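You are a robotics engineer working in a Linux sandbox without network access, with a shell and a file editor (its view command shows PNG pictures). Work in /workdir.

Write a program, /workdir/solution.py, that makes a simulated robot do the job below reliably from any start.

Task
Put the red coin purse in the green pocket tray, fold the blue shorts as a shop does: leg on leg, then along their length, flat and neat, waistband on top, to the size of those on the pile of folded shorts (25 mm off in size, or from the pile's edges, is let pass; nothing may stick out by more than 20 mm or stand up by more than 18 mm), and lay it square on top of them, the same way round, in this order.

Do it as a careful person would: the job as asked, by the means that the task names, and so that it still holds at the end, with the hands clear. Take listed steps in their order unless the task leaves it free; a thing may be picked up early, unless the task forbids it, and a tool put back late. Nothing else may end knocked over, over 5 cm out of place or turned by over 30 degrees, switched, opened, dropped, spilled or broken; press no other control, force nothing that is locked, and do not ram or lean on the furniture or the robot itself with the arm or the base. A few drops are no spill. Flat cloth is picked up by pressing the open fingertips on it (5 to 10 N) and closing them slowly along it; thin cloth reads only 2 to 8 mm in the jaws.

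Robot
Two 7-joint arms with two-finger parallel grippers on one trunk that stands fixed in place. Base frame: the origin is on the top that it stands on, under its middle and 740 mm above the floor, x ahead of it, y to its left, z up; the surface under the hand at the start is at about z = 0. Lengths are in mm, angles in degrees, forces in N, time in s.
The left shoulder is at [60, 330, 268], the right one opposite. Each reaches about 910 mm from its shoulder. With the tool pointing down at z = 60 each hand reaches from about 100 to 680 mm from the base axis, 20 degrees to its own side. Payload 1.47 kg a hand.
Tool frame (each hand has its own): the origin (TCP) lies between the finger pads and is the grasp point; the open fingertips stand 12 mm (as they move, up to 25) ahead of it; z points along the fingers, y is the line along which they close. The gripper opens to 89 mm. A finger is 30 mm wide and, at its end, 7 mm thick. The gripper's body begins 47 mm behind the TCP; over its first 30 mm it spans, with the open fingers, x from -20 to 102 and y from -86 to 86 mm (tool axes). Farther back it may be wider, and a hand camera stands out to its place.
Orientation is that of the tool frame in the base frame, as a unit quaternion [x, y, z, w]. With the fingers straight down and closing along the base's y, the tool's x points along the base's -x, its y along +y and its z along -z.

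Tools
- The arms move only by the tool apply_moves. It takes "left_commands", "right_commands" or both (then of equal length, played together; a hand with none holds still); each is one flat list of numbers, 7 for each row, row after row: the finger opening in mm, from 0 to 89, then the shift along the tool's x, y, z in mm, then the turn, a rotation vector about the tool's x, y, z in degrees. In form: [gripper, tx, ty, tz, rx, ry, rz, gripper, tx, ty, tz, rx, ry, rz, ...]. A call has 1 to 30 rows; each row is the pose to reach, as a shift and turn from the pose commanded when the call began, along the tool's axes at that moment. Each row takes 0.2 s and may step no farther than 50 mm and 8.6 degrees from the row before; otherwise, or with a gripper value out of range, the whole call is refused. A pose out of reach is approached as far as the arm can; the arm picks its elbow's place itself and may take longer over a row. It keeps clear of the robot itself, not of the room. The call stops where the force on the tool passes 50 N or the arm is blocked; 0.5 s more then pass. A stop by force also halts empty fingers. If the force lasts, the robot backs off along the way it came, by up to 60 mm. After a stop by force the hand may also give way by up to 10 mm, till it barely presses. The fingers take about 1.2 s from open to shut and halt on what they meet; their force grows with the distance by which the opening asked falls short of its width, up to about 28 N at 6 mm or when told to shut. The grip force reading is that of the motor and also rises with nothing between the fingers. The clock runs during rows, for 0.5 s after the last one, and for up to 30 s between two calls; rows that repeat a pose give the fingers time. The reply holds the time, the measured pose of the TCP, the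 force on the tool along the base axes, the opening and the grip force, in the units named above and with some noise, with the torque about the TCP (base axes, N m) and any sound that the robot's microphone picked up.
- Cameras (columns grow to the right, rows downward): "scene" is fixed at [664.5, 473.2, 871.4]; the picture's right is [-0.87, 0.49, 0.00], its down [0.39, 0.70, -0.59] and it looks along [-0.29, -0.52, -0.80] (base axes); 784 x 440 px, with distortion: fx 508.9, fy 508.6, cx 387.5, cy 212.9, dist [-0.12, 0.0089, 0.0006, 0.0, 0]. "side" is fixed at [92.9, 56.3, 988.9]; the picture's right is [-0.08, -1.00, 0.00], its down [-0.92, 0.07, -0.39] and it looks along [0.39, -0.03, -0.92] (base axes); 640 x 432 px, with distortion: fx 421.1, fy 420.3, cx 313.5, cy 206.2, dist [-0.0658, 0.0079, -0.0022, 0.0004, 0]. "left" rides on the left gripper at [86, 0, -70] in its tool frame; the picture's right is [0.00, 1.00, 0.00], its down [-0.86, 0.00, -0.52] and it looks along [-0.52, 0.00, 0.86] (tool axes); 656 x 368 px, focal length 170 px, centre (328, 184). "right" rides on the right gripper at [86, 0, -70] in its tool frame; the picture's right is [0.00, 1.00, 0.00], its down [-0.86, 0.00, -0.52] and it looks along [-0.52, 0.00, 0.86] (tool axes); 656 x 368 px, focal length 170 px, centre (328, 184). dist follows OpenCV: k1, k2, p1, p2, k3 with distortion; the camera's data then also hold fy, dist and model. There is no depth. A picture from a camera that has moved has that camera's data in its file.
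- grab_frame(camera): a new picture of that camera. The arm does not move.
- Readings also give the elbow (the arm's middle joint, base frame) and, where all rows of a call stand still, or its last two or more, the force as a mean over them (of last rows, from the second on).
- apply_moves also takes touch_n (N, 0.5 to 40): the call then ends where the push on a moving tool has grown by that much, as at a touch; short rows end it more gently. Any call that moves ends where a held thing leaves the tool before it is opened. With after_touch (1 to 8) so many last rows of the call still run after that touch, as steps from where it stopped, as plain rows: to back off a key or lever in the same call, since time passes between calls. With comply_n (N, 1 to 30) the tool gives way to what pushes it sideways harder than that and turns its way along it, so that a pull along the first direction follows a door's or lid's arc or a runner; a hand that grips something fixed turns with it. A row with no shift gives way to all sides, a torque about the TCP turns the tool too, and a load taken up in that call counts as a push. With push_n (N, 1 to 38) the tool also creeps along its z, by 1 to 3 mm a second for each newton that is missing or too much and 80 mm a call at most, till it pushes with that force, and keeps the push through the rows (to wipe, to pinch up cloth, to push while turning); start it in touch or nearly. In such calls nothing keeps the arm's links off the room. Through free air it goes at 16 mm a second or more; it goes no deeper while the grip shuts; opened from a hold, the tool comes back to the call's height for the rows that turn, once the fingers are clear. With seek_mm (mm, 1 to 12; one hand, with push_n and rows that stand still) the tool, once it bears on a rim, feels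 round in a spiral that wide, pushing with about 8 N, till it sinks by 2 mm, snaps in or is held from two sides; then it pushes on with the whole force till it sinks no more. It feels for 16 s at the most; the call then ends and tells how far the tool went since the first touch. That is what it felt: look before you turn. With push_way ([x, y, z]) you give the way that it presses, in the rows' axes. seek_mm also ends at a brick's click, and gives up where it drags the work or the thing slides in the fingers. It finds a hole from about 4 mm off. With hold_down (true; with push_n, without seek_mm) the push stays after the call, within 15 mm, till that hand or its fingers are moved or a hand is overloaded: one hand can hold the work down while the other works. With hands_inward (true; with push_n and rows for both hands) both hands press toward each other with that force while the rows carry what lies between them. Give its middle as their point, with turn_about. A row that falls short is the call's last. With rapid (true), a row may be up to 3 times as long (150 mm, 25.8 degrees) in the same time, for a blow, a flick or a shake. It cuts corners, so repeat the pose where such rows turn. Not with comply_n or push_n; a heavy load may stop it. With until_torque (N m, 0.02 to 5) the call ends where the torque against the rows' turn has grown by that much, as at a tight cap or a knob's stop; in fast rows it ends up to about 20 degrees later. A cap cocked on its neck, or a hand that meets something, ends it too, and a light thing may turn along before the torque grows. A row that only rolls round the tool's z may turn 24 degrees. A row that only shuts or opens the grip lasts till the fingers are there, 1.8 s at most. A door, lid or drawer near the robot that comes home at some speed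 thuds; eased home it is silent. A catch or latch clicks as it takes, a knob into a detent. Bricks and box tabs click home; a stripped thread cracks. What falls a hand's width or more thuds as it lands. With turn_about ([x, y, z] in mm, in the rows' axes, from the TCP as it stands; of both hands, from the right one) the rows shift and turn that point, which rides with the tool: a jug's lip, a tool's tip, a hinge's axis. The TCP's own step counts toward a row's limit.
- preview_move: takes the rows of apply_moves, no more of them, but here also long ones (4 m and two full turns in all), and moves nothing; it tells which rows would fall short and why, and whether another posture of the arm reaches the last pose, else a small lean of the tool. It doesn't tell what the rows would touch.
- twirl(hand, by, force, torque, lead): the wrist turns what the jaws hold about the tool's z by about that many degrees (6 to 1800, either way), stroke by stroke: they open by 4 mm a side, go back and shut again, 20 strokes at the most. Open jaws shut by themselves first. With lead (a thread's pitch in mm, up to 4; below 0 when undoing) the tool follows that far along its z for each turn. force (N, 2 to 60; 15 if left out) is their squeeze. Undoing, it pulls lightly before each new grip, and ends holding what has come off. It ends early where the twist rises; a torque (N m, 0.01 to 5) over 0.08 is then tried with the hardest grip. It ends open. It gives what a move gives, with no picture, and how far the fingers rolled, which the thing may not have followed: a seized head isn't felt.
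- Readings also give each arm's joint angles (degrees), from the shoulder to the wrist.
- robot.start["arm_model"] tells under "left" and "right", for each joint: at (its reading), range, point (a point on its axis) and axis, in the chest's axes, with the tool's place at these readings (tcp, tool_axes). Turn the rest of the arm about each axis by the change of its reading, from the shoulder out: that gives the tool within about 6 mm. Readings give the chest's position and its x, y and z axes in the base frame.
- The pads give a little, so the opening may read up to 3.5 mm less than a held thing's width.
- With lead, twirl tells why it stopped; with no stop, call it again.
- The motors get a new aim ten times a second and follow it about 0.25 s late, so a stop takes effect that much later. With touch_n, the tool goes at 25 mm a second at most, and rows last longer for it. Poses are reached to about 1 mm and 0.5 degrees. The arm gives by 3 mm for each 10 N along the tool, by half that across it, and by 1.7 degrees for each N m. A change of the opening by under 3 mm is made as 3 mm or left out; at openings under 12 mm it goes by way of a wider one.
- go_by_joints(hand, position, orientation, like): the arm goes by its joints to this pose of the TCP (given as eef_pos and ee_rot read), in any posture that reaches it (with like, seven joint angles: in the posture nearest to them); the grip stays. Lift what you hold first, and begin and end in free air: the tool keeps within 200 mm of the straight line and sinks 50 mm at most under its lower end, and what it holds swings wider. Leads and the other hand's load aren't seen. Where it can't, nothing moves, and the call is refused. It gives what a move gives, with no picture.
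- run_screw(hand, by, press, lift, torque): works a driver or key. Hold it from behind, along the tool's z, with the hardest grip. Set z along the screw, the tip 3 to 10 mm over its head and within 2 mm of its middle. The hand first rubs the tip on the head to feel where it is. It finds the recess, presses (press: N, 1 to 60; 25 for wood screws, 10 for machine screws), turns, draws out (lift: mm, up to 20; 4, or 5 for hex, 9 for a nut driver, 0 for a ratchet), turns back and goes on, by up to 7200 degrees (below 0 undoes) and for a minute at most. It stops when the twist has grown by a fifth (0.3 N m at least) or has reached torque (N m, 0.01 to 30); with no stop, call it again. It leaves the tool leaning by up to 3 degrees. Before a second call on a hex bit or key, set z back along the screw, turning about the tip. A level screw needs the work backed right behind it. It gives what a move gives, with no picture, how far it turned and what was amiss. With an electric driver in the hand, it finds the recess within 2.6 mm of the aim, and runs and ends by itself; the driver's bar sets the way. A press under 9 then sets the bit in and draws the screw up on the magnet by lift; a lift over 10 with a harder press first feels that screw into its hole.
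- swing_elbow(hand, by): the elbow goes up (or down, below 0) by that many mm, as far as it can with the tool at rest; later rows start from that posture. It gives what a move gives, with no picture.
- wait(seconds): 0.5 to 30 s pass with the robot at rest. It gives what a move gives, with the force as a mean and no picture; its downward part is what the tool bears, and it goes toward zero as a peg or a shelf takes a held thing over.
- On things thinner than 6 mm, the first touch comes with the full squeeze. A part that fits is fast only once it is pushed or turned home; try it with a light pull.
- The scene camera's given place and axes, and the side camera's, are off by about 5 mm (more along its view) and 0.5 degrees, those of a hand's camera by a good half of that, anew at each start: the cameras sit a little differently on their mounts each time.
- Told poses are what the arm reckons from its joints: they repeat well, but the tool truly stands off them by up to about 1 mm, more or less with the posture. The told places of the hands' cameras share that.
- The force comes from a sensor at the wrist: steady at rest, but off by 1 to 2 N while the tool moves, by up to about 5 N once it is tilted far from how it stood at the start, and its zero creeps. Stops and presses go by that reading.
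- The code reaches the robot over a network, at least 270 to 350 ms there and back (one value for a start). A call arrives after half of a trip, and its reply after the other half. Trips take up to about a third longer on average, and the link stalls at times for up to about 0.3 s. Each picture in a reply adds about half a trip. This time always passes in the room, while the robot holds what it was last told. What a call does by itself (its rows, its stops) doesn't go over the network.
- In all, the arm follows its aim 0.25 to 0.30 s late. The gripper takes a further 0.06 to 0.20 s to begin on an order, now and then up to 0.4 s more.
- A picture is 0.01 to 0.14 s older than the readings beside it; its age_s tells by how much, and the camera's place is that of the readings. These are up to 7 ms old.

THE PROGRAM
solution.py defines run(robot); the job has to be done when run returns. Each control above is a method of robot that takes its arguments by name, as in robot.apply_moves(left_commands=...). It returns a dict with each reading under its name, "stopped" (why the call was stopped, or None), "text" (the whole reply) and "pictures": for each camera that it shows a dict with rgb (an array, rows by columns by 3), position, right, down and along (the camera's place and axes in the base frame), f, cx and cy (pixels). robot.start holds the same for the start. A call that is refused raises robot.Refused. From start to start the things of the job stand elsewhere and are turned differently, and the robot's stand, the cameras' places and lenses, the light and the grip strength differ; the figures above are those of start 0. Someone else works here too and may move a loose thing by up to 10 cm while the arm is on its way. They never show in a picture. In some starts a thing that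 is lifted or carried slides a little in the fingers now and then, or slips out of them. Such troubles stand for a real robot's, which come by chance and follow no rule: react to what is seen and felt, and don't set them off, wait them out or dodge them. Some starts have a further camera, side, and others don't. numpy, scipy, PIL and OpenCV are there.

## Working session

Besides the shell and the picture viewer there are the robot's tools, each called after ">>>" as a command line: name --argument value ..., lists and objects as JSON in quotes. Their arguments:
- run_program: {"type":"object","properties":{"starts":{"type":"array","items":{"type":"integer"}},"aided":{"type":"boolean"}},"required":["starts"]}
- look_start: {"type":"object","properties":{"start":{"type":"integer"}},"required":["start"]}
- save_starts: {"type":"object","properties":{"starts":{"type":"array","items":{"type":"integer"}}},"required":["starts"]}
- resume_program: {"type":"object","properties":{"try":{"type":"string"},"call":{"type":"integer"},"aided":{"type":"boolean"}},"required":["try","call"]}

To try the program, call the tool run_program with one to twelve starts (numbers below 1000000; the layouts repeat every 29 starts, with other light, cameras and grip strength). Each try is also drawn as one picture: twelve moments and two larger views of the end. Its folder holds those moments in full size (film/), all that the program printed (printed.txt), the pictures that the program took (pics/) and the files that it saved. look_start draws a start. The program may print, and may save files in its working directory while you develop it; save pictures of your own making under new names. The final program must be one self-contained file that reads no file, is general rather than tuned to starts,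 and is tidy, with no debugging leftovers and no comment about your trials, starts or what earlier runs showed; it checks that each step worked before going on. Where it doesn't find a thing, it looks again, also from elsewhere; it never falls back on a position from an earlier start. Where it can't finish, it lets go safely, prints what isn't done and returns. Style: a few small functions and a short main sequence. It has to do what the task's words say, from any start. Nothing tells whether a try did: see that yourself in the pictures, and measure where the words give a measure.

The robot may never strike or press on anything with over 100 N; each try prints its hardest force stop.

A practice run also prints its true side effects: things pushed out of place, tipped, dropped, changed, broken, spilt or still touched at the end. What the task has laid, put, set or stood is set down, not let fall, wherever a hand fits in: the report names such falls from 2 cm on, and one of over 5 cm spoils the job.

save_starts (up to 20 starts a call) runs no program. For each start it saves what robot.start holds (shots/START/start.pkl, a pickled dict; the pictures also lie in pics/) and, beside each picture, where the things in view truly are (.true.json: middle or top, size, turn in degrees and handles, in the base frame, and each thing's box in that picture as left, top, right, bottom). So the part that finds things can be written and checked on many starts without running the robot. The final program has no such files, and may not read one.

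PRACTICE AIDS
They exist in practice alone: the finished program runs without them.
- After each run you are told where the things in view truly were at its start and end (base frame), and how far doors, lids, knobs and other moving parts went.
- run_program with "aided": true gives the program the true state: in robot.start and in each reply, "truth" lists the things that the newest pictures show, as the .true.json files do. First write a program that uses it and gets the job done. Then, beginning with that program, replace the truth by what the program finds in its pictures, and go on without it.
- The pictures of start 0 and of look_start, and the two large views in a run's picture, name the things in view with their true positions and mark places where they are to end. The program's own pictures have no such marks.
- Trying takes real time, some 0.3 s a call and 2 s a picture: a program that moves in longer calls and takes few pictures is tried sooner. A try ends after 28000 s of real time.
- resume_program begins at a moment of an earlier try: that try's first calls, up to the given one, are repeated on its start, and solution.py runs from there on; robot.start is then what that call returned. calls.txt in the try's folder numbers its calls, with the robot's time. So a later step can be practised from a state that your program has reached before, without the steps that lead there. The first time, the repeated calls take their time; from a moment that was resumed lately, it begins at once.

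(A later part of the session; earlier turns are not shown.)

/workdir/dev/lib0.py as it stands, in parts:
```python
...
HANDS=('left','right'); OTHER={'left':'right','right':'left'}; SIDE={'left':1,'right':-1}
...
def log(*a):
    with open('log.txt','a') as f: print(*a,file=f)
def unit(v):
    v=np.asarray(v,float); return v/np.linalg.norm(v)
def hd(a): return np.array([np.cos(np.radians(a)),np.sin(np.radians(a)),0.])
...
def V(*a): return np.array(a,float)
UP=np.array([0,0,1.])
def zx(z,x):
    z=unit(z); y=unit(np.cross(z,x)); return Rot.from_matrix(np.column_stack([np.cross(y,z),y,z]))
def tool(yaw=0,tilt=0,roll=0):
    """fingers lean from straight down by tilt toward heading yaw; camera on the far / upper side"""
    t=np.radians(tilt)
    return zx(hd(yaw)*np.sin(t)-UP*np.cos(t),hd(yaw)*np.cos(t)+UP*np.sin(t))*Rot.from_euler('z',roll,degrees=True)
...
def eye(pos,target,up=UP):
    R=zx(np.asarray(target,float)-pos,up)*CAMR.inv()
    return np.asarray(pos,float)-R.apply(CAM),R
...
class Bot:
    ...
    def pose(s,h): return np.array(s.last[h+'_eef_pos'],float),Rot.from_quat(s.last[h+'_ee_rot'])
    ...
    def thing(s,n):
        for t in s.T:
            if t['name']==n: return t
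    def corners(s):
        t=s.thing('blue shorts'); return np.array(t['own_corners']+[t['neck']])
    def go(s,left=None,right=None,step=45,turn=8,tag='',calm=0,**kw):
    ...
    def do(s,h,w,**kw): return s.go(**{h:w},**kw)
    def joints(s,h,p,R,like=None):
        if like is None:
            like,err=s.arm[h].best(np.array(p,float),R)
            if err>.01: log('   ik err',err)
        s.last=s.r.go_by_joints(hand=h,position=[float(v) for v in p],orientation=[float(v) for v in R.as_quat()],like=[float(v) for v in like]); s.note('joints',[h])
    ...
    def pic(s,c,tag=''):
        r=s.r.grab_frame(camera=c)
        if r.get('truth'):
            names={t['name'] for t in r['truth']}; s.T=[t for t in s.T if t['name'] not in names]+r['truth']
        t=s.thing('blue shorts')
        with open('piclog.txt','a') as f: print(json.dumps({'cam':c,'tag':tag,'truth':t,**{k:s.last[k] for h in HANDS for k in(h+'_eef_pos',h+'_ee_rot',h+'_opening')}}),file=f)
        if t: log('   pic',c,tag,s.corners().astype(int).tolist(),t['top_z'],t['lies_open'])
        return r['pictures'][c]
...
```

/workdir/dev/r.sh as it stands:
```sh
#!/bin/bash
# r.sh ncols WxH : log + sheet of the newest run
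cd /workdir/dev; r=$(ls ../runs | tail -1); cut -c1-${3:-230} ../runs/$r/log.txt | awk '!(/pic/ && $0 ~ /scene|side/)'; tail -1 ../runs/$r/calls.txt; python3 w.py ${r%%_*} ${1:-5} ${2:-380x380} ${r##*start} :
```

View /workdir/dev/a.png

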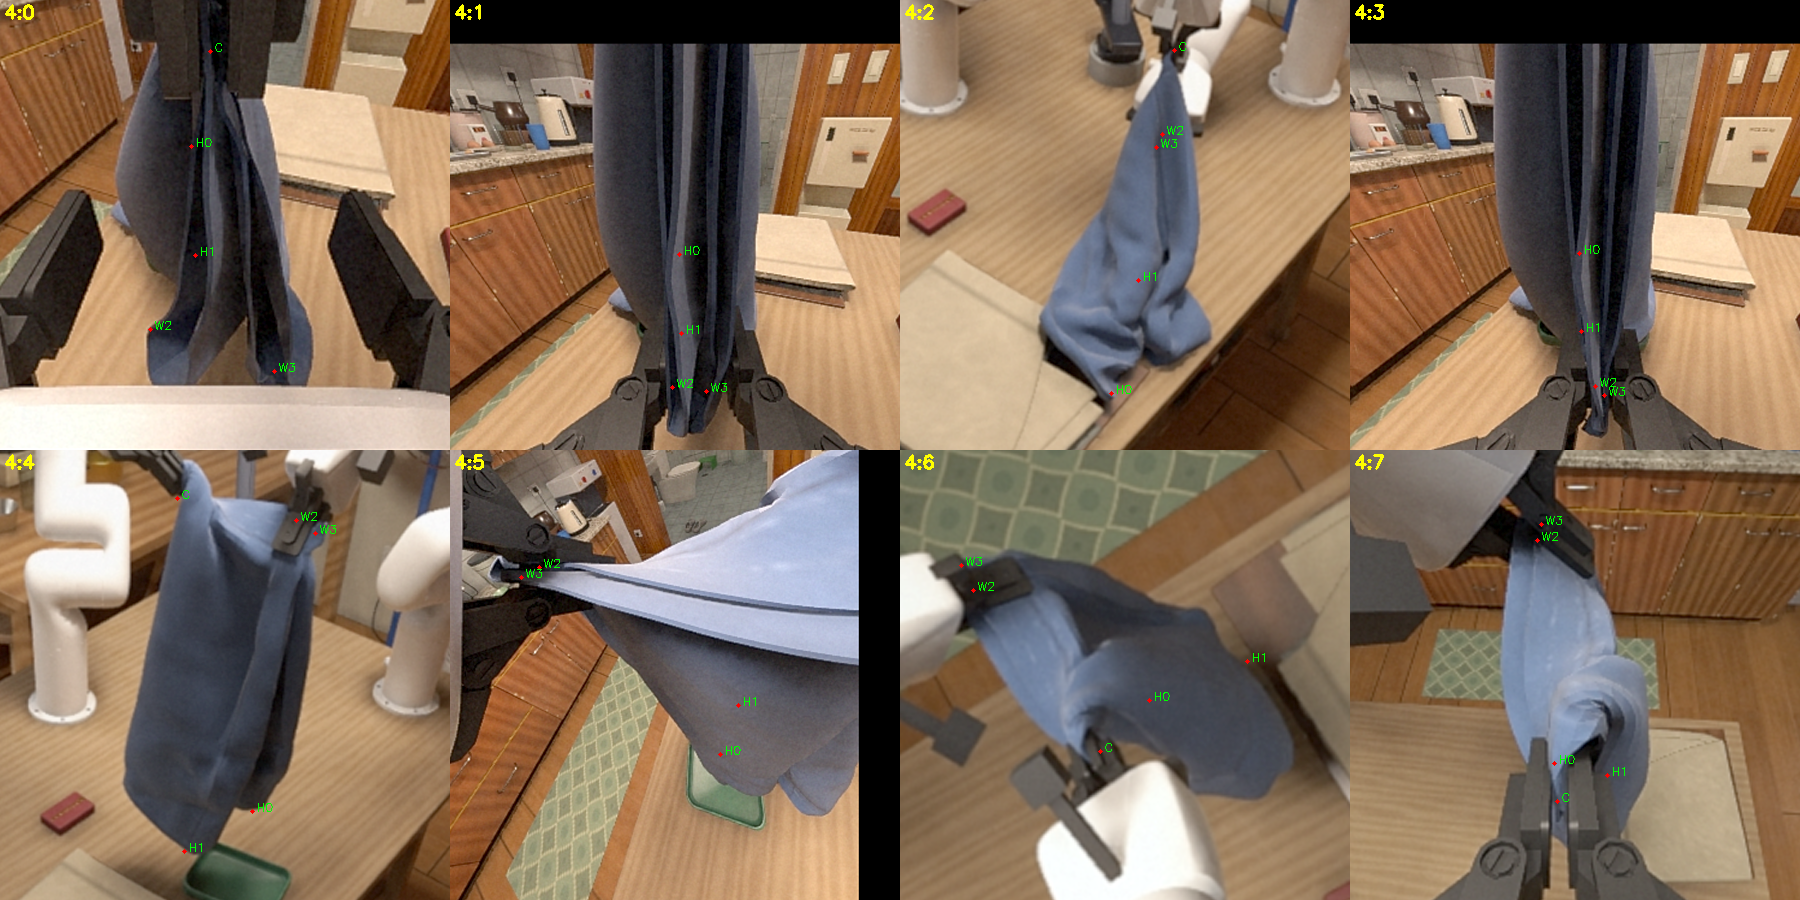

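```bash
cd /workdir/dev; tail -9 /workdir/runs/014*/calls.txt | tr '\n' ';'; cat > e13.py <<'E'
def run(robot):
    b=Bot(robot)
    def see(): b.pic('scene'); b.pic('side')
    a=-41; u=hd(a); v=hd(a+90); H=V(440,-200,0)
    def at(x,z,dz,pl,pr,g=55,w=172):
        Rr=Rot.from_rotvec(-v*np.radians(pr))*tool(a+90,g,180)
        return (H+u*x+v*np.sqrt(w*w-dz*dz)+UP*(z-dz),tool(a,pl,90)),(H+u*x+UP*z,Rr)
    def way(*P,**kw):
        E=[at(*p) for p in P]; b.go(left=[e[0] for e in E],right=[e[1] for e in E],**kw)
    way((0,590,30,30,20),calm=5); see()
    way((0,590,30,30,20,55,200),step=4,touch_n=3); see()
    w=np.linalg.norm(b.pose('left')[0]-b.pose('right')[0])-2; log('w',w)
    way((0,590,55,30,20,55,w),calm=5); see()
    way((0,570,0,30,20,65,w),calm=5); see()
E
cat lib0.py e13.py > ../solution.py
```

```text
59 115.7 s grab_frame;60 121.7 s apply_moves;61 122.1 s grab_frame;62 122.6 s grab_frame;63 129.0 s apply_moves;64 129.3 s grab_frame;65 129.9 s grab_frame;66 130.4 s grab_frame;67 130.9 s grab_frame;
```

>>> resume_program --try "runs/014_start4" --call 62 --aided true

```text
start 4: the program ran to its end; ended at 141 s after 12 calls; force stops 0; side effects: din shorts is still touched; picture: runs/015_start4/film.png
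truly, at the start (base frame, mm): red coin purse middle [362.0, -324.0, 10.0], turned 133.0 degrees; din dish top [521.0, -79.0, 4.0], turned 148.0 degrees; blue shorts middle [415.0, -639.0, 34.0], its own corners (two of the hem, then the upper outer ends) [[443.0, -676.0, 1.0], [520.0, -571.0, 1.0], [440.0, -505.0, 5.0], [324.0, -600.0, 2.0]], the middle of its top edge [448.0, -568.0, 1.0], 18% lying open; green pocket tray middle [521.0, -79.0, 11.0], turned 148.0 degrees; folded beige shorts middle [664.0, -282.0, 30.0], turned 49.0 degrees; folded grey shorts middle [685.0, -285.0, 14.0], turned 47.0 degrees; linen board middle [669.0, -280.0, 3.0], turned 48.0 degrees
truly, at the end (base frame, mm): red coin purse middle [362.0, -324.0, 10.0], turned 133.0 degrees; din dish top [521.0, -78.0, 4.0], turned 148.0 degrees; blue shorts middle [539.0, -105.0, 355.0], its own corners (two of the hem, then the upper outer ends) [[628.0, -15.0, 119.0], [615.0, -84.0, 113.0], [536.0, -77.0, 585.0], [551.0, -59.0, 579.0]], the middle of its top edge [451.0, -186.0, 577.0], 10% lying open
```

```bash
cd /workdir/dev; sed -i "s#| awk .*'; tail#| awk '/pic/{if(p)next;p=1;print;next}{p=0;print}'; tail#" r.sh; ./r.sh 4 400x400 330
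```

```text
[48s t=129.3]   L(547 -76 559) o=6.8 F=[-4.9, -6.1, -0.7] q(16 38 74 32 -53 97 -79) R(441 -197 590) o=5.1 F=[5.5, 3.9, -2.8] q(-46 -50 22 116 66 79 100)
   pic scene  [[594, -43, 102], [644, -92, 106], [537, -76, 576], [552, -58, 569], [454, -183, 593]] 596.0 0.1
[64s t=131.9]  stopped in row 3 (right hand): the force on the tool changed by as much as was asked; the  L(548 -74 559) o=6.8 F=[-2.2, -3.0, -0.7] q(17 38 73 31 -53 97 -80) R(442 -196 590) o=5.1 F=[3.0, 0.6, -2.2] q(-46 -50 22 116 67 79 100)
   pic scene  [[584, -23, 103], [622, -72, 102], [538, -75, 575], [553, -57, 569], [454, -182, 594]] 596.0 0.09
w 162.08269256688834
[79s t=134.9]   L(541 -84 535) o=6.8 F=[-0.5, -1.5, -0.9] q(2 34 79 50 -48 88 -72) R(440 -201 589) o=5.1 F=[2.1, -0.5, -3.1] q(-46 -50 22 115 66 80 100)
   pic scene  [[548, -62, 78], [583, -106, 77], [531, -85, 552], [546, -67, 546], [453, -187, 592]] 595.0 0.09
[101s t=139.9]   L(546 -76 568) o=6.8 F=[-0.3, -1.3, -2.8] q(47 34 -27 22 22 95 -95) R(440 -199 571) o=5.1 F=[1.1, -1.5, -1.1] q(-42 -53 20 126 76 74 92)
   pic scene  [[628, -21, 118], [614, -85, 113], [536, -77, 585], [550, -59, 579], [451, -186, 577]] 591.0 0.09
74 140.8 s grab_frame
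```

View /workdir/dev/a.png

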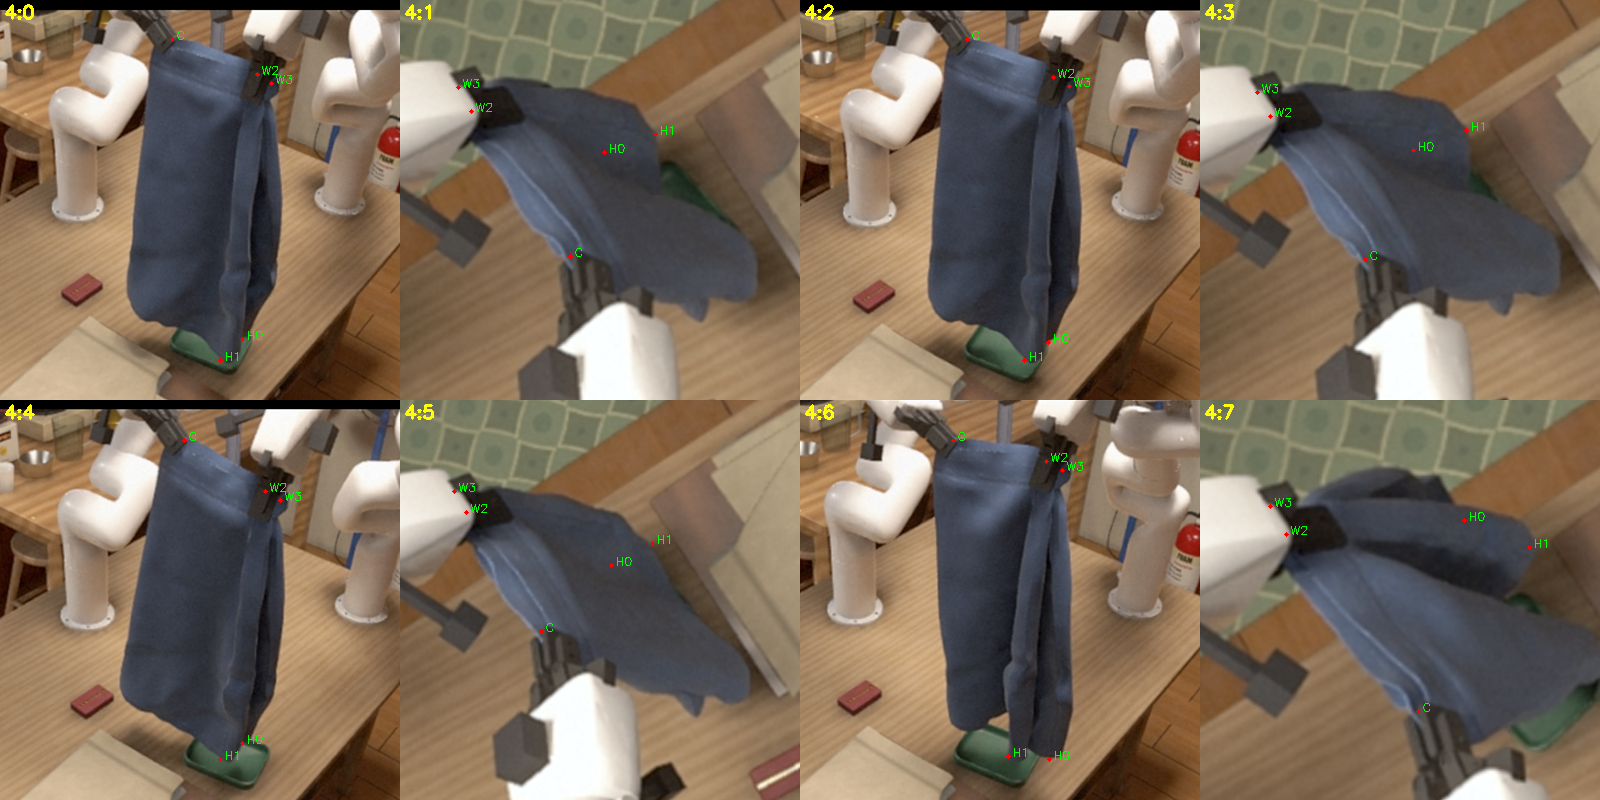

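```bash
cd /workdir/dev; tail -12 /workdir/runs/015*/calls.txt | tr '\n' ';'; cat > f0.py <<'E'
A=-41; u=hd(A); v=hd(A+90); O=V(664,-282,38)-v*150
def at(x,z,pl,dz=0,y=0,skew=0,g=62,w=162):
    pr=min(pl,50); Rr=Rot.from_rotvec(-v*np.radians(pr))*tool(A+90,g,180); Rl=tool(A,pl,90)
    def back(p,d):
        p=np.radians(p); return -u*(d*np.sin(p)+15*(1-np.cos(p)))-UP*(10+d-d*np.cos(p))
    r=O+u*x+v*y+UP*z+back(pr,14); l=O+u*(x+skew)+v*y+UP*(z-dz)+back(pl,24)
    return (l+v*np.sqrt(w*w-((l-r)**2).sum()),Rl),(r,Rr)
def low(x,z,y=0,w=162):
    Rr=zx(hd(A+62)*.77-UP*.64,hd(A-28))
    return (O+u*(x+8)+v*(y+w)+UP*z,tool(A,60,90)),(O+u*(x+12)+v*y+UP*z,Rr)
def way(b,*E,**kw): b.go(left=[e[0] for e in E],right=[e[1] for e in E],**kw)
def see(b): b.pic('scene'); b.pic('side')
def release(b):
    b.go(left=(None,None,22),right=(None,None,22))
    W={}
    for h in HANDS:
        p,R=b.pose(h); z=R.apply([0,0,1]); W[h]=[(p-unit(z*[1,1,0])*50,R),(p-z*60+UP*120,R)]
    b.go(**W,step=25)
E
cat > e14.py <<'E'
def run(robot):
    b=Bot(robot)
    way(b,at(-122,520,70,20),calm=6); see(b)
    way(b,at(-122,480,70,10),at(75,282,90),step=25,calm=3); see(b)
    way(b,at(-60,150,75),low(-190,35),step=25); see(b)
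    release(b); see(b)
E
cat lib0.py f0.py e14.py > ../solution.py
```

```text
63 129.3 s apply_moves;64 129.7 s grab_frame;65 130.3 s grab_frame;66 131.9 s apply_moves;67 132.3 s grab_frame;68 132.8 s grab_frame;69 134.9 s apply_moves;70 135.3 s grab_frame;71 135.8 s grab_frame;72 139.9 s apply_moves;73 140.3 s grab_frame;74 140.8 s grab_frame;
```

>>> resume_program --try "runs/015_start4" --call 74 --aided true

```text
start 4: the program ran to its end; ended at 163 s after 13 calls; force stops 0; side effects: none; picture: runs/016_start4/film.png
truly, at the start (base frame, mm): red coin purse middle [362.0, -324.0, 10.0], turned 133.0 degrees; din dish top [521.0, -79.0, 4.0], turned 148.0 degrees; blue shorts middle [415.0, -639.0, 34.0], its own corners (two of the hem, then the upper outer ends) [[443.0, -676.0, 1.0], [520.0, -571.0, 1.0], [440.0, -505.0, 5.0], [324.0, -600.0, 2.0]], the middle of its top edge [448.0, -568.0, 1.0], 18% lying open; green pocket tray middle [521.0, -79.0, 11.0], turned 148.0 degrees; folded beige shorts middle [664.0, -282.0, 30.0], turned 49.0 degrees; folded grey shorts middle [685.0, -285.0, 14.0], turned 47.0 degrees; linen board middle [669.0, -280.0, 3.0], turned 48.0 degrees
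truly, at the end (base frame, mm): red coin purse middle [362.0, -324.0, 10.0], turned 133.0 degrees; din dish top [521.0, -78.0, 4.0], turned 148.0 degrees; blue shorts middle [609.0, -251.0, 51.0], its own corners (two of the hem, then the upper outer ends) [[642.0, -136.0, 7.0], [646.0, -203.0, 41.0], [513.0, -152.0, 42.0], [531.0, -141.0, 26.0]], the middle of its top edge [443.0, -260.0, 6.0], 27% lying open; green pocket tray middle [521.0, -78.0, 11.0], turned 148.0 degrees; folded beige shorts middle [664.0, -282.0, 30.0], turned 49.0 degrees; folded grey shorts middle [685.0, -285.0, 14.0], turned 47.0 degrees; linen board middle [669.0, -280.0, 3.0], turned 48.0 degrees
```

```bash
cd /workdir/dev; ./r.sh 4 450x450 330
```

```text
[26s t=144.1]   L(553 -176 513) o=6.8 F=[-0.6, -1.6, -1.8] q(75 10 -32 97 -6 6 -78) R(461 -305 543) o=5.1 F=[0.7, -0.9, -1.7] q(-44 -52 15 136 79 63 53)
   pic scene  [[628, -140, 72], [637, -204, 74], [537, -170, 522], [554, -155, 517], [470, -289, 548]] 550.0 0.1
[65s t=149.8]   L(697 -301 288) o=6.8 F=[-0.7, -1.5, -1.0] q(50 87 -62 24 7 -15 -34) R(612 -436 306) o=5.1 F=[1.0, -0.9, -1.0] q(-46 -3 21 130 99 50 3)
   pic scene  [[642, -136, 7], [646, -204, 42], [680, -295, 290], [696, -280, 287], [621, -419, 310]] 312.0 0.24
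[97s t=154.7]   L(532 -156 72) o=6.8 F=[-1.5, -4.5, -1.3] q(82 58 -46 115 -14 -43 -42) R(430 -278 73) o=5.1 F=[2.8, 2.1, -0.2] q(-38 -10 45 163 148 31 -66)
   pic scene  [[642, -136, 7], [646, -203, 40], [518, -153, 83], [532, -137, 79], [436, -260, 64]] 90.0 0.27
[118s t=158.4]   L(532 -157 72) o=21.8 F=[-0.4, -0.7, -0.6] q(82 58 -46 115 -13 -43 -42) R(430 -277 72) o=22.4 F=[0.8, -1.3, -0.6] q(-38 -10 45 163 148 31 -66)
[128s t=161.9]   L(496 -119 224) o=21.8 F=[0.0, -0.5, -0.3] q(95 26 -58 131 -24 -30 -50) R(387 -296 231) o=22.4 F=[0.9, -1.2, -0.7] q(50 -55 -28 162 121 -27 -45)
   pic scene  [[642, -136, 7], [646, -203, 41], [513, -152, 42], [531, -141, 26], [443, -260, 6]] 84.0 0.27
87 162.7 s grab_frame
```

View /workdir/dev/a.png

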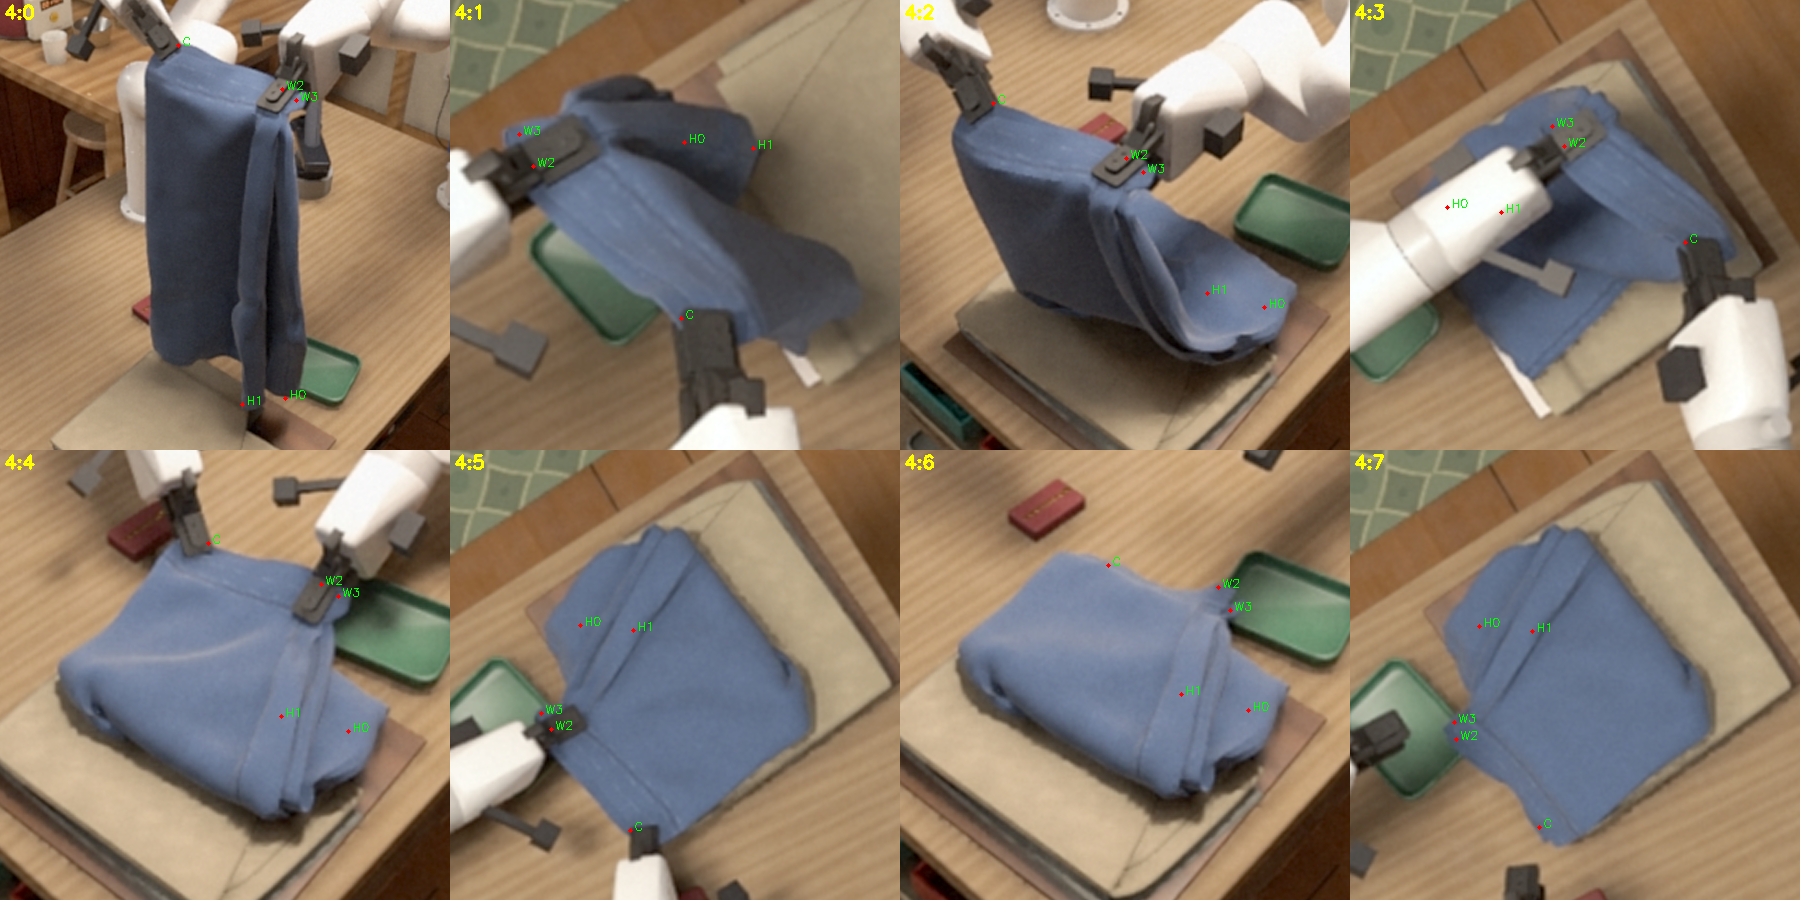

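```bash
cd /workdir/dev; cat >> f0.py <<'E'
def rel(b):
    c=b.corners()-O; log('      rel',[[int(p@u),int(p@v),int(p[2])] for p in c])
E
cat > e15.py <<'E'
def run(robot):
    b=Bot(robot)
    for dz,y in((60,140),(100,230),(125,300)):
        way(b,at(-160,490+dz,45,dz,y),calm=6); see(b); rel(b)
        way(b,at(-160,460+dz,45,dz,y),at(-70,400+dz*.5,60,dz*.5,y*.35),at(60,282,90),step=25,calm=3); see(b); rel(b)
E
cat lib0.py f0.py e15.py > ../solution.py
```

```text
(no output)
```

>>> resume_program --try "runs/015_start4" --call 74 --aided true

```text
start 4: the program ran to its end; ended at 175 s after 18 calls; force stops 0; side effects: din shorts is still touched; picture: runs/017_start4/film.png
truly, at the start (base frame, mm): red coin purse middle [362.0, -324.0, 10.0], turned 133.0 degrees; din dish top [521.0, -79.0, 4.0], turned 148.0 degrees; blue shorts middle [415.0, -639.0, 34.0], its own corners (two of the hem, then the upper outer ends) [[443.0, -676.0, 1.0], [520.0, -571.0, 1.0], [440.0, -505.0, 5.0], [324.0, -600.0, 2.0]], the middle of its top edge [448.0, -568.0, 1.0], 18% lying open; green pocket tray middle [521.0, -79.0, 11.0], turned 148.0 degrees; folded beige shorts middle [664.0, -282.0, 30.0], turned 49.0 degrees; folded grey shorts middle [685.0, -285.0, 14.0], turned 47.0 degrees; linen board middle [669.0, -280.0, 3.0], turned 48.0 degrees
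truly, at the end (base frame, mm): red coin purse middle [362.0, -324.0, 10.0], turned 133.0 degrees; din dish top [521.0, -78.0, 4.0], turned 148.0 degrees; blue shorts middle [657.0, -307.0, 133.0], its own corners (two of the hem, then the upper outer ends) [[591.0, -112.0, 3.0], [637.0, -151.0, 10.0], [669.0, -282.0, 279.0], [683.0, -268.0, 275.0]], the middle of its top edge [612.0, -402.0, 314.0], 22% lying open; folded beige shorts middle [664.0, -282.0, 30.0], turned 49.0 degrees; folded grey shorts middle [685.0, -285.0, 14.0], turned 47.0 degrees; linen board middle [669.0, -280.0, 3.0], turned 48.0 degrees; green pocket tray middle [521.0, -78.0, 11.0], turned 148.0 degrees
```

```bash
cd /workdir/dev; ./r.sh 4 400x400 330 | grep -v pic
```

```text
[10s t=143.8]   L(618 -59 512) o=6.8 F=[-0.8, -0.9, -0.6] q(51 13 -21 75 14 49 -104) R(526 -176 574) o=5.1 F=[0.8, -1.6, -2.8] q(-49 -48 36 121 84 54 70)
      rel [[-174, 284, 21], [-118, 269, 23], [-191, 281, 489], [-190, 305, 482], [-176, 158, 541]]
[34s t=149.7]   L(685 -290 286) o=6.8 F=[-0.4, -2.3, -1.1] q(48 74 -2 44 15 -28 -102) R(599 -424 305) o=5.1 F=[0.6, -0.5, -1.0] q(-54 -7 29 133 101 52 3)
      rel [[-161, 269, -33], [-105, 251, -30], [3, 150, 251], [7, 172, 248], [40, 18, 272]]
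[57s t=154.8]   L(661 -7 513) o=6.8 F=[-1.8, -2.2, 2.6] q(18 15 11 72 10 49 -108) R(585 -106 613) o=5.1 F=[2.3, 0.1, -6.4] q(-54 -35 52 103 75 42 81)
      rel [[-191, 268, 40], [-157, 259, 48], [-193, 347, 489], [-193, 369, 485], [-177, 251, 580]]
[85s t=161.7]   L(686 -290 281) o=6.8 F=[-1.4, -3.6, -0.8] q(53 75 -20 45 12 -27 -82) R(597 -424 305) o=5.1 F=[1.9, 1.4, -1.2] q(-50 -7 24 134 101 52 3)
      rel [[-147, 255, -30], [-93, 248, -31], [5, 151, 246], [7, 173, 243], [38, 18, 273]]
[109s t=167.2]   L(690 28 516) o=6.8 F=[-2.1, -2.3, 6.2] q(-8 22 43 67 -5 51 -103) R(634 -53 635) o=5.4 F=[2.2, 0.0, -9.4] q(-69 -23 76 88 57 34 95)
      rel [[-199, 317, 62], [-163, 301, 72], [-193, 393, 491], [-194, 415, 488], [-175, 330, 602]]
[139s t=174.1]   L(686 -288 275) o=6.8 F=[-2.2, -5.0, -0.3] q(58 75 -39 50 8 -27 -59) R(598 -423 309) o=5.1 F=[2.4, 2.5, -1.6] q(-41 -7 16 133 101 51 2)
   off 10.7 ['stops so far: 1']
      rel [[-166, 230, -35], [-106, 231, -28], [3, 153, 241], [5, 173, 237], [39, 25, 276]]
92 174.9 s grab_frame
```

View /workdir/dev/a.png

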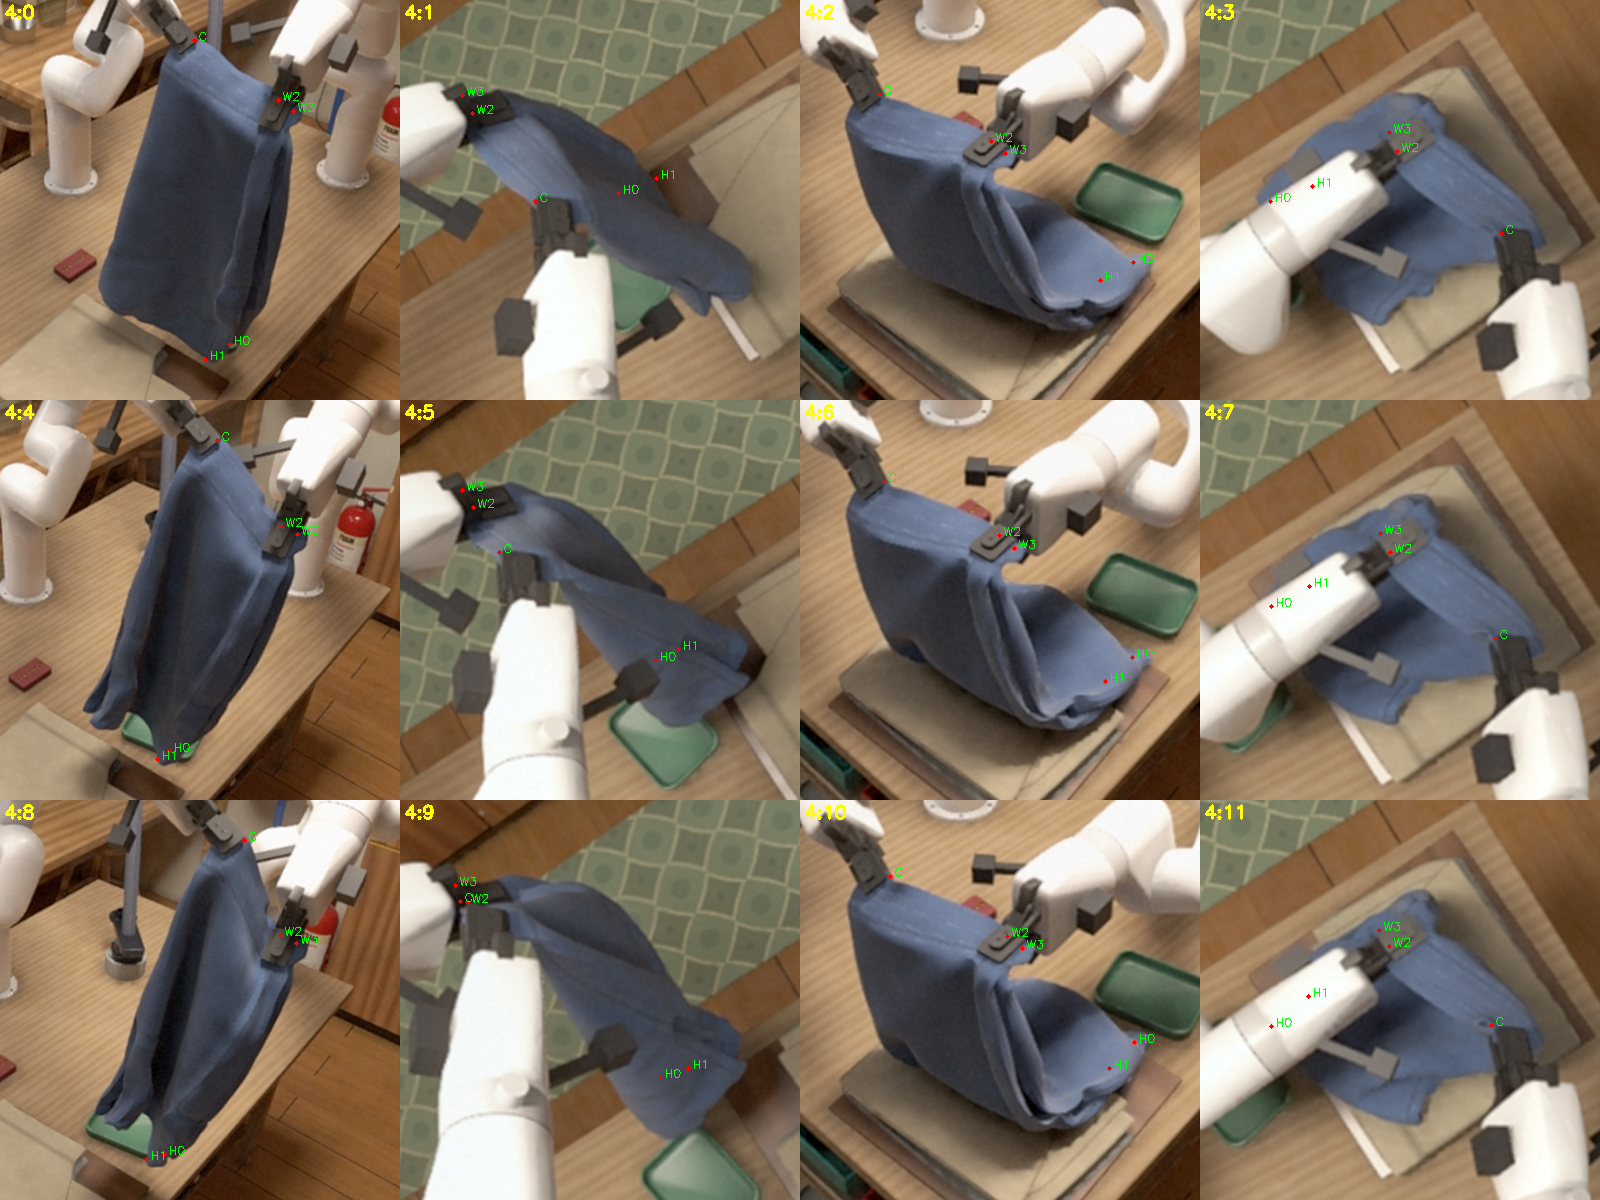

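```bash
cd /workdir/dev; cat > e16.py <<'E'
def run(robot):
    b=Bot(robot)
    P=lambda x,y,z:O+u*x+v*y+UP*z
    for h,c,t in(('left',P(-250,150,110),P(-170,150,0)),('left',P(-220,300,90),P(-100,220,0)),('left',P(-230,230,230),P(-60,160,0)),('right',P(120,-70,110),P(60,30,0)),('right',P(-30,-90,100),P(-30,20,0)),('right',P(130,200,150),P(50,220,0))):
        try:
            b.joints(h,*eye(c,t,UP if c[2]<170 or h=='left' else v)); b.pic(h)
        except Exception as e: log(str(e)[:100])
E
cat lib0.py f0.py e16.py > ../solution.py
```

```text
(no output)
```

>>> resume_program --try "runs/016_start4" --call 87 --aided true

```text
start 4: the program ran to its end; ended at 182 s after 11 calls; force stops 1, the hardest at 54 N; side effects: din dish was pushed out of place; din pile is still touched; din shorts is still touched; picture: runs/018_start4/film.png
truly, at the start (base frame, mm): red coin purse middle [362.0, -324.0, 10.0], turned 133.0 degrees; din dish top [521.0, -79.0, 4.0], turned 148.0 degrees; blue shorts middle [415.0, -639.0, 34.0], its own corners (two of the hem, then the upper outer ends) [[443.0, -676.0, 1.0], [520.0, -571.0, 1.0], [440.0, -505.0, 5.0], [324.0, -600.0, 2.0]], the middle of its top edge [448.0, -568.0, 1.0], 18% lying open; green pocket tray middle [521.0, -79.0, 11.0], turned 148.0 degrees; folded beige shorts middle [664.0, -282.0, 30.0], turned 49.0 degrees; folded grey shorts middle [685.0, -285.0, 14.0], turned 47.0 degrees; linen board middle [669.0, -280.0, 3.0], turned 48.0 degrees
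truly, at the end (base frame, mm): red coin purse middle [362.0, -324.0, 10.0], turned 133.0 degrees; din dish top [590.0, 24.0, 4.0], turned 122.0 degrees; blue shorts middle [600.0, -257.0, 48.0], its own corners (two of the hem, then the upper outer ends) [[641.0, -124.0, 8.0], [648.0, -221.0, 40.0], [543.0, -135.0, 19.0], [566.0, -140.0, 6.0]], the middle of its top edge [435.0, -222.0, 6.0], 27% lying open; folded beige shorts middle [646.0, -302.0, 29.0], turned 33.0 degrees; folded grey shorts middle [660.0, -309.0, 14.0], turned 32.0 degrees; linen board middle [668.0, -279.0, 3.0], turned 48.0 degrees; green pocket tray middle [590.0, 24.0, 11.0], turned 122.0 degrees; upper tier middle [581.0, -476.0, -178.0], turned 135.0 degrees; beige picnic tray middle [605.0, -390.0, -198.0], turned 135.0 degrees; lower tier middle [691.0, -366.0, -178.0], turned 135.0 degrees; grey joinery tray middle [605.0, -390.0, -358.0], turned 135.0 degrees
```

```bash
cd /workdir/dev; ./r.sh 3 640x480 330 | grep -v pic
```

```text
[4s t=165.4] joints  L(499 -138 42) o=21.8 F=[-0.3, -0.2, -0.1] q(46 54 6 119 11 -61 -7)
[15s t=168.5] joints stopped (left hand): the force on the tool passed its limit at 54 N (the readings are from L(604 -18 33) o=21.8 F=[1.6, 1.8, 0.6] q(34 40 7 112 45 -14 -71)
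[18s t=172.0] joints  L(559 -103 164) o=21.8 F=[-0.4, -0.6, -0.3] q(34 24 2 114 132 35 -149)
[24s t=176.1] joints  R(622 -474 56) o=22.1 F=[4.5, 2.0, 7.8] q(-53 70 27 68 42 90 -132)
[37s t=180.9] joints  R(520 -409 54) o=22.8 F=[-7.1, -15.5, 36.8] q(78 -70 -117 134 41 31 -144)
it found no way there; nothing moved
97 181.2 s grab_frame
```

View /workdir/dev/a.png

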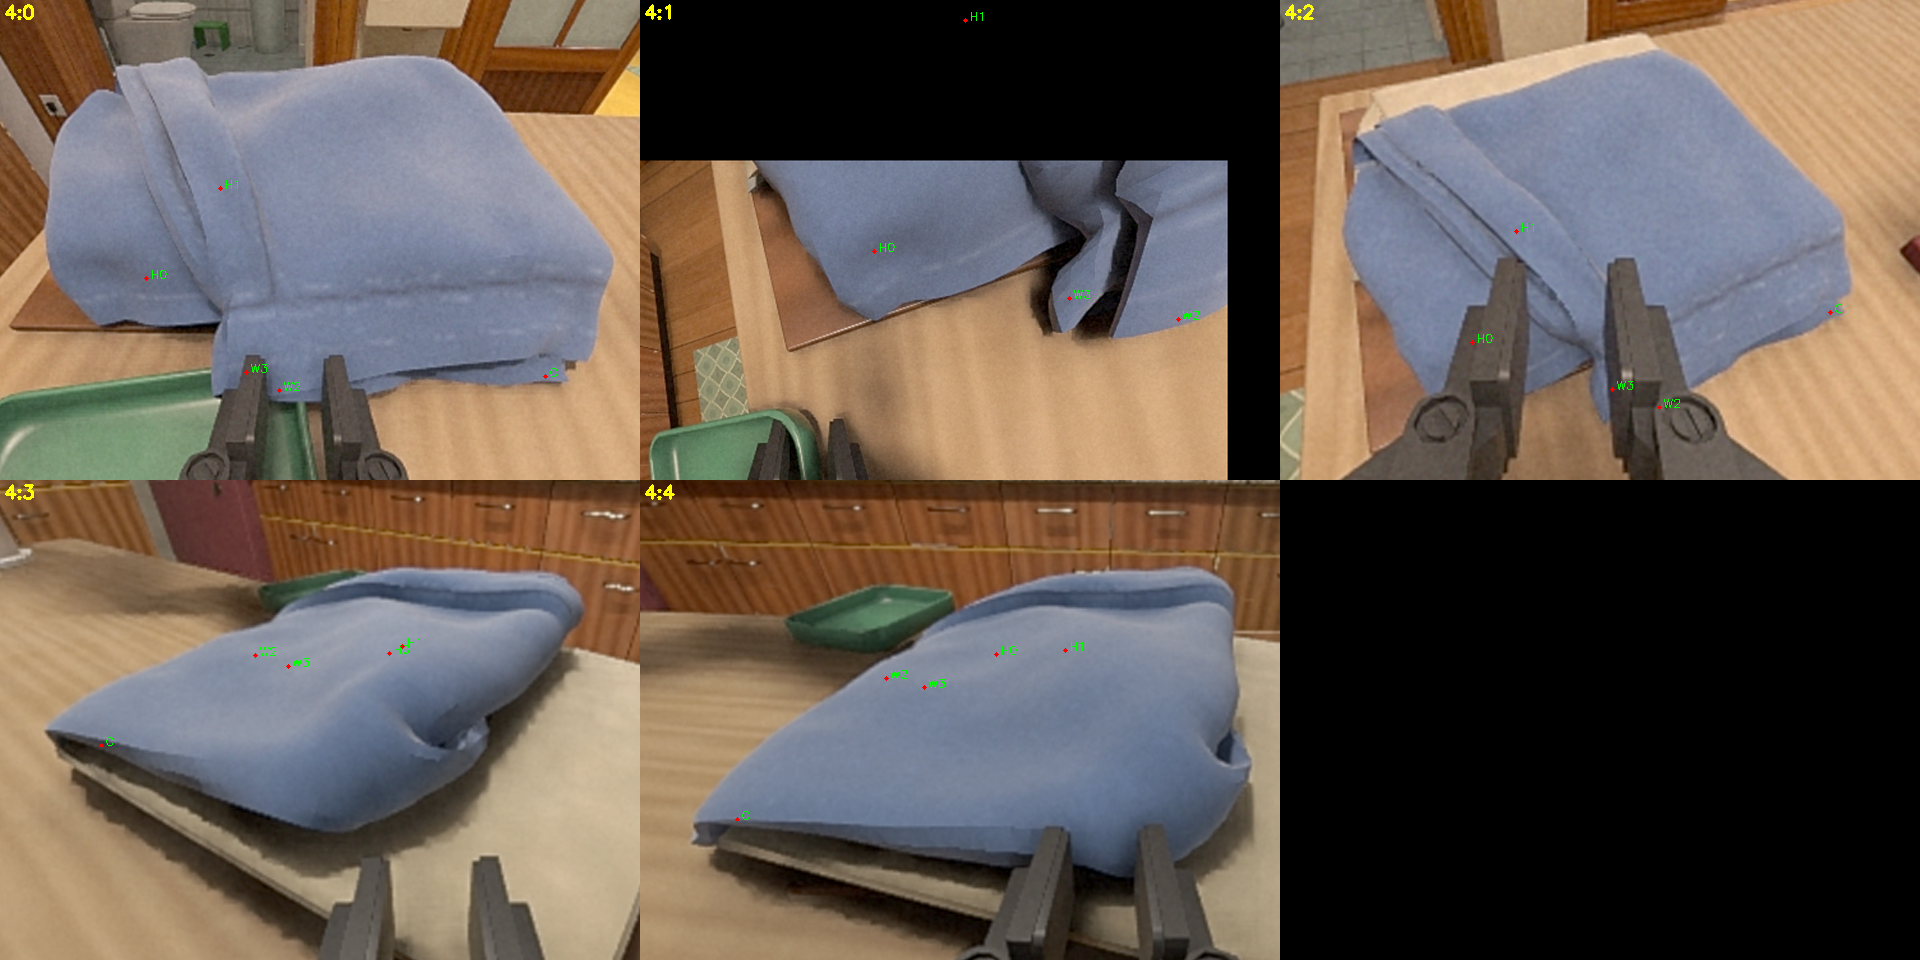

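```bash
cd /workdir/dev; cat > e17.py <<'E'
def run(robot):
    b=Bot(robot)
    P=lambda x,y,z:O+u*x+v*y+UP*z
    def look():
        b.do('right',[(b.pose('right')[0]*[1,1,0]+UP*150,None),eye(P(100,-110,150),P(40,90,0))]); b.pic('right'); b.pic('scene'); log(b.thing('blue shorts'))
    b.joints('right',*eye(P(100,-110,170),P(40,90,0))); look()
    R=tool(A+90,0)
    for y in(20,60,100,140,180,220):
        b.do('right',[(P(52,y,85),R,14),(P(52,y,45),R),(P(52,y,32),R),(None,)])
    look()
E
cat lib0.py f0.py e17.py > ../solution.py
```

```text
(no output)
```

>>> resume_program --try "runs/016_start4" --call 87 --aided true

```text
start 4: the program ran to its end; ended at 187 s after 13 calls; force stops 0; side effects: none; picture: runs/019_start4/film.png
truly, at the start (base frame, mm): red coin purse middle [362.0, -324.0, 10.0], turned 133.0 degrees; din dish top [521.0, -79.0, 4.0], turned 148.0 degrees; blue shorts middle [415.0, -639.0, 34.0], its own corners (two of the hem, then the upper outer ends) [[443.0, -676.0, 1.0], [520.0, -571.0, 1.0], [440.0, -505.0, 5.0], [324.0, -600.0, 2.0]], the middle of its top edge [448.0, -568.0, 1.0], 18% lying open; green pocket tray middle [521.0, -79.0, 11.0], turned 148.0 degrees; folded beige shorts middle [664.0, -282.0, 30.0], turned 49.0 degrees; folded grey shorts middle [685.0, -285.0, 14.0], turned 47.0 degrees; linen board middle [669.0, -280.0, 3.0], turned 48.0 degrees
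truly, at the end (base frame, mm): red coin purse middle [362.0, -324.0, 10.0], turned 133.0 degrees; din dish top [521.0, -78.0, 4.0], turned 148.0 degrees; blue shorts middle [611.0, -252.0, 49.0], its own corners (two of the hem, then the upper outer ends) [[642.0, -136.0, 7.0], [647.0, -202.0, 41.0], [518.0, -153.0, 44.0], [534.0, -142.0, 26.0]], the middle of its top edge [445.0, -260.0, 8.0], 27% lying open; folded beige shorts middle [664.0, -282.0, 30.0], turned 49.0 degrees; green pocket tray middle [521.0, -78.0, 11.0], turned 148.0 degrees; folded grey shorts middle [685.0, -285.0, 14.0], turned 47.0 degrees; linen board middle [669.0, -280.0, 3.0], turned 48.0 degrees; upper tier middle [581.0, -476.0, -178.0], turned 135.0 degrees; beige picnic tray middle [605.0, -390.0, -198.0], turned 135.0 degrees; lower tier middle [691.0, -366.0, -178.0], turned 135.0 degrees
```

```bash
cd /workdir/dev; ./r.sh 4 480x400 530 | grep -v pic
```

```text
[2s t=166.2] joints  R(592 -492 113) o=22.4 F=[0.6, -2.3, -0.8] q(-59 51 22 93 58 84 -138)
[2s t=167.7]   R(596 -486 98) o=22.4 F=[0.6, -2.2, 0.1] q(-59 55 23 91 59 85 -140)
{'name': 'blue shorts', 'centre': [609.0, -251.0, 51.0], 'corners': [[436.0, -281.0, 11.0], [603.0, -411.0, 50.0], [771.0, -199.0, 67.0], [638.0, -98.0, 32.0]], 'top_z': 84.0, 'own_corners': [[642.0, -136.0, 7.0], [646.0, -203.0, 41.0], [513.0, -152.0, 42.0], [531.0, -141.0, 26.0]], 'lies_open': 0.27, 'neck': [443.0, -260.0, 6.0]}
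[9s t=172.6]   R(618 -415 69) o=13.3 F=[1.0, -0.2, 1.6] q(-9 29 1 105 -1 46 -57)
[16s t=174.5]   R(645 -384 71) o=13.3 F=[-0.1, 0.1, 3.2] q(-7 33 2 99 -1 48 -54)
[24s t=176.4]   R(672 -354 73) o=13.3 F=[0.8, 0.0, 4.7] q(-4 37 2 91 -2 51 -50)
[31s t=178.3]   R(697 -322 72) o=13.6 F=[-0.3, 1.2, 6.7] q(-2 42 3 83 -2 55 -47)
[39s t=180.1]   R(723 -295 68) o=13.3 F=[-0.3, -0.3, 6.1] q(1 48 3 72 -3 59 -44)
[47s t=182.0]   R(748 -263 68) o=13.3 F=[0.9, 0.7, 4.4] q(4 56 3 58 -3 66 -42)
[52s t=185.4]   R(593 -486 94) o=13.3 F=[0.8, -1.6, -1.2] q(-66 58 32 93 52 79 -138)
{'name': 'blue shorts', 'centre': [611.0, -252.0, 49.0], 'corners': [[438.0, -280.0, 17.0], [608.0, -411.0, 47.0], [773.0, -200.0, 61.0], [638.0, -98.0, 32.0]], 'top_z': 81.0, 'own_corners': [[642.0, -136.0, 7.0], [647.0, -202.0, 41.0], [518.0, -153.0, 44.0], [534.0, -142.0, 26.0]], 'lies_open': 0.27, 'neck': [445.0, -260.0, 8.0]}
100 186.4 s grab_frame
```

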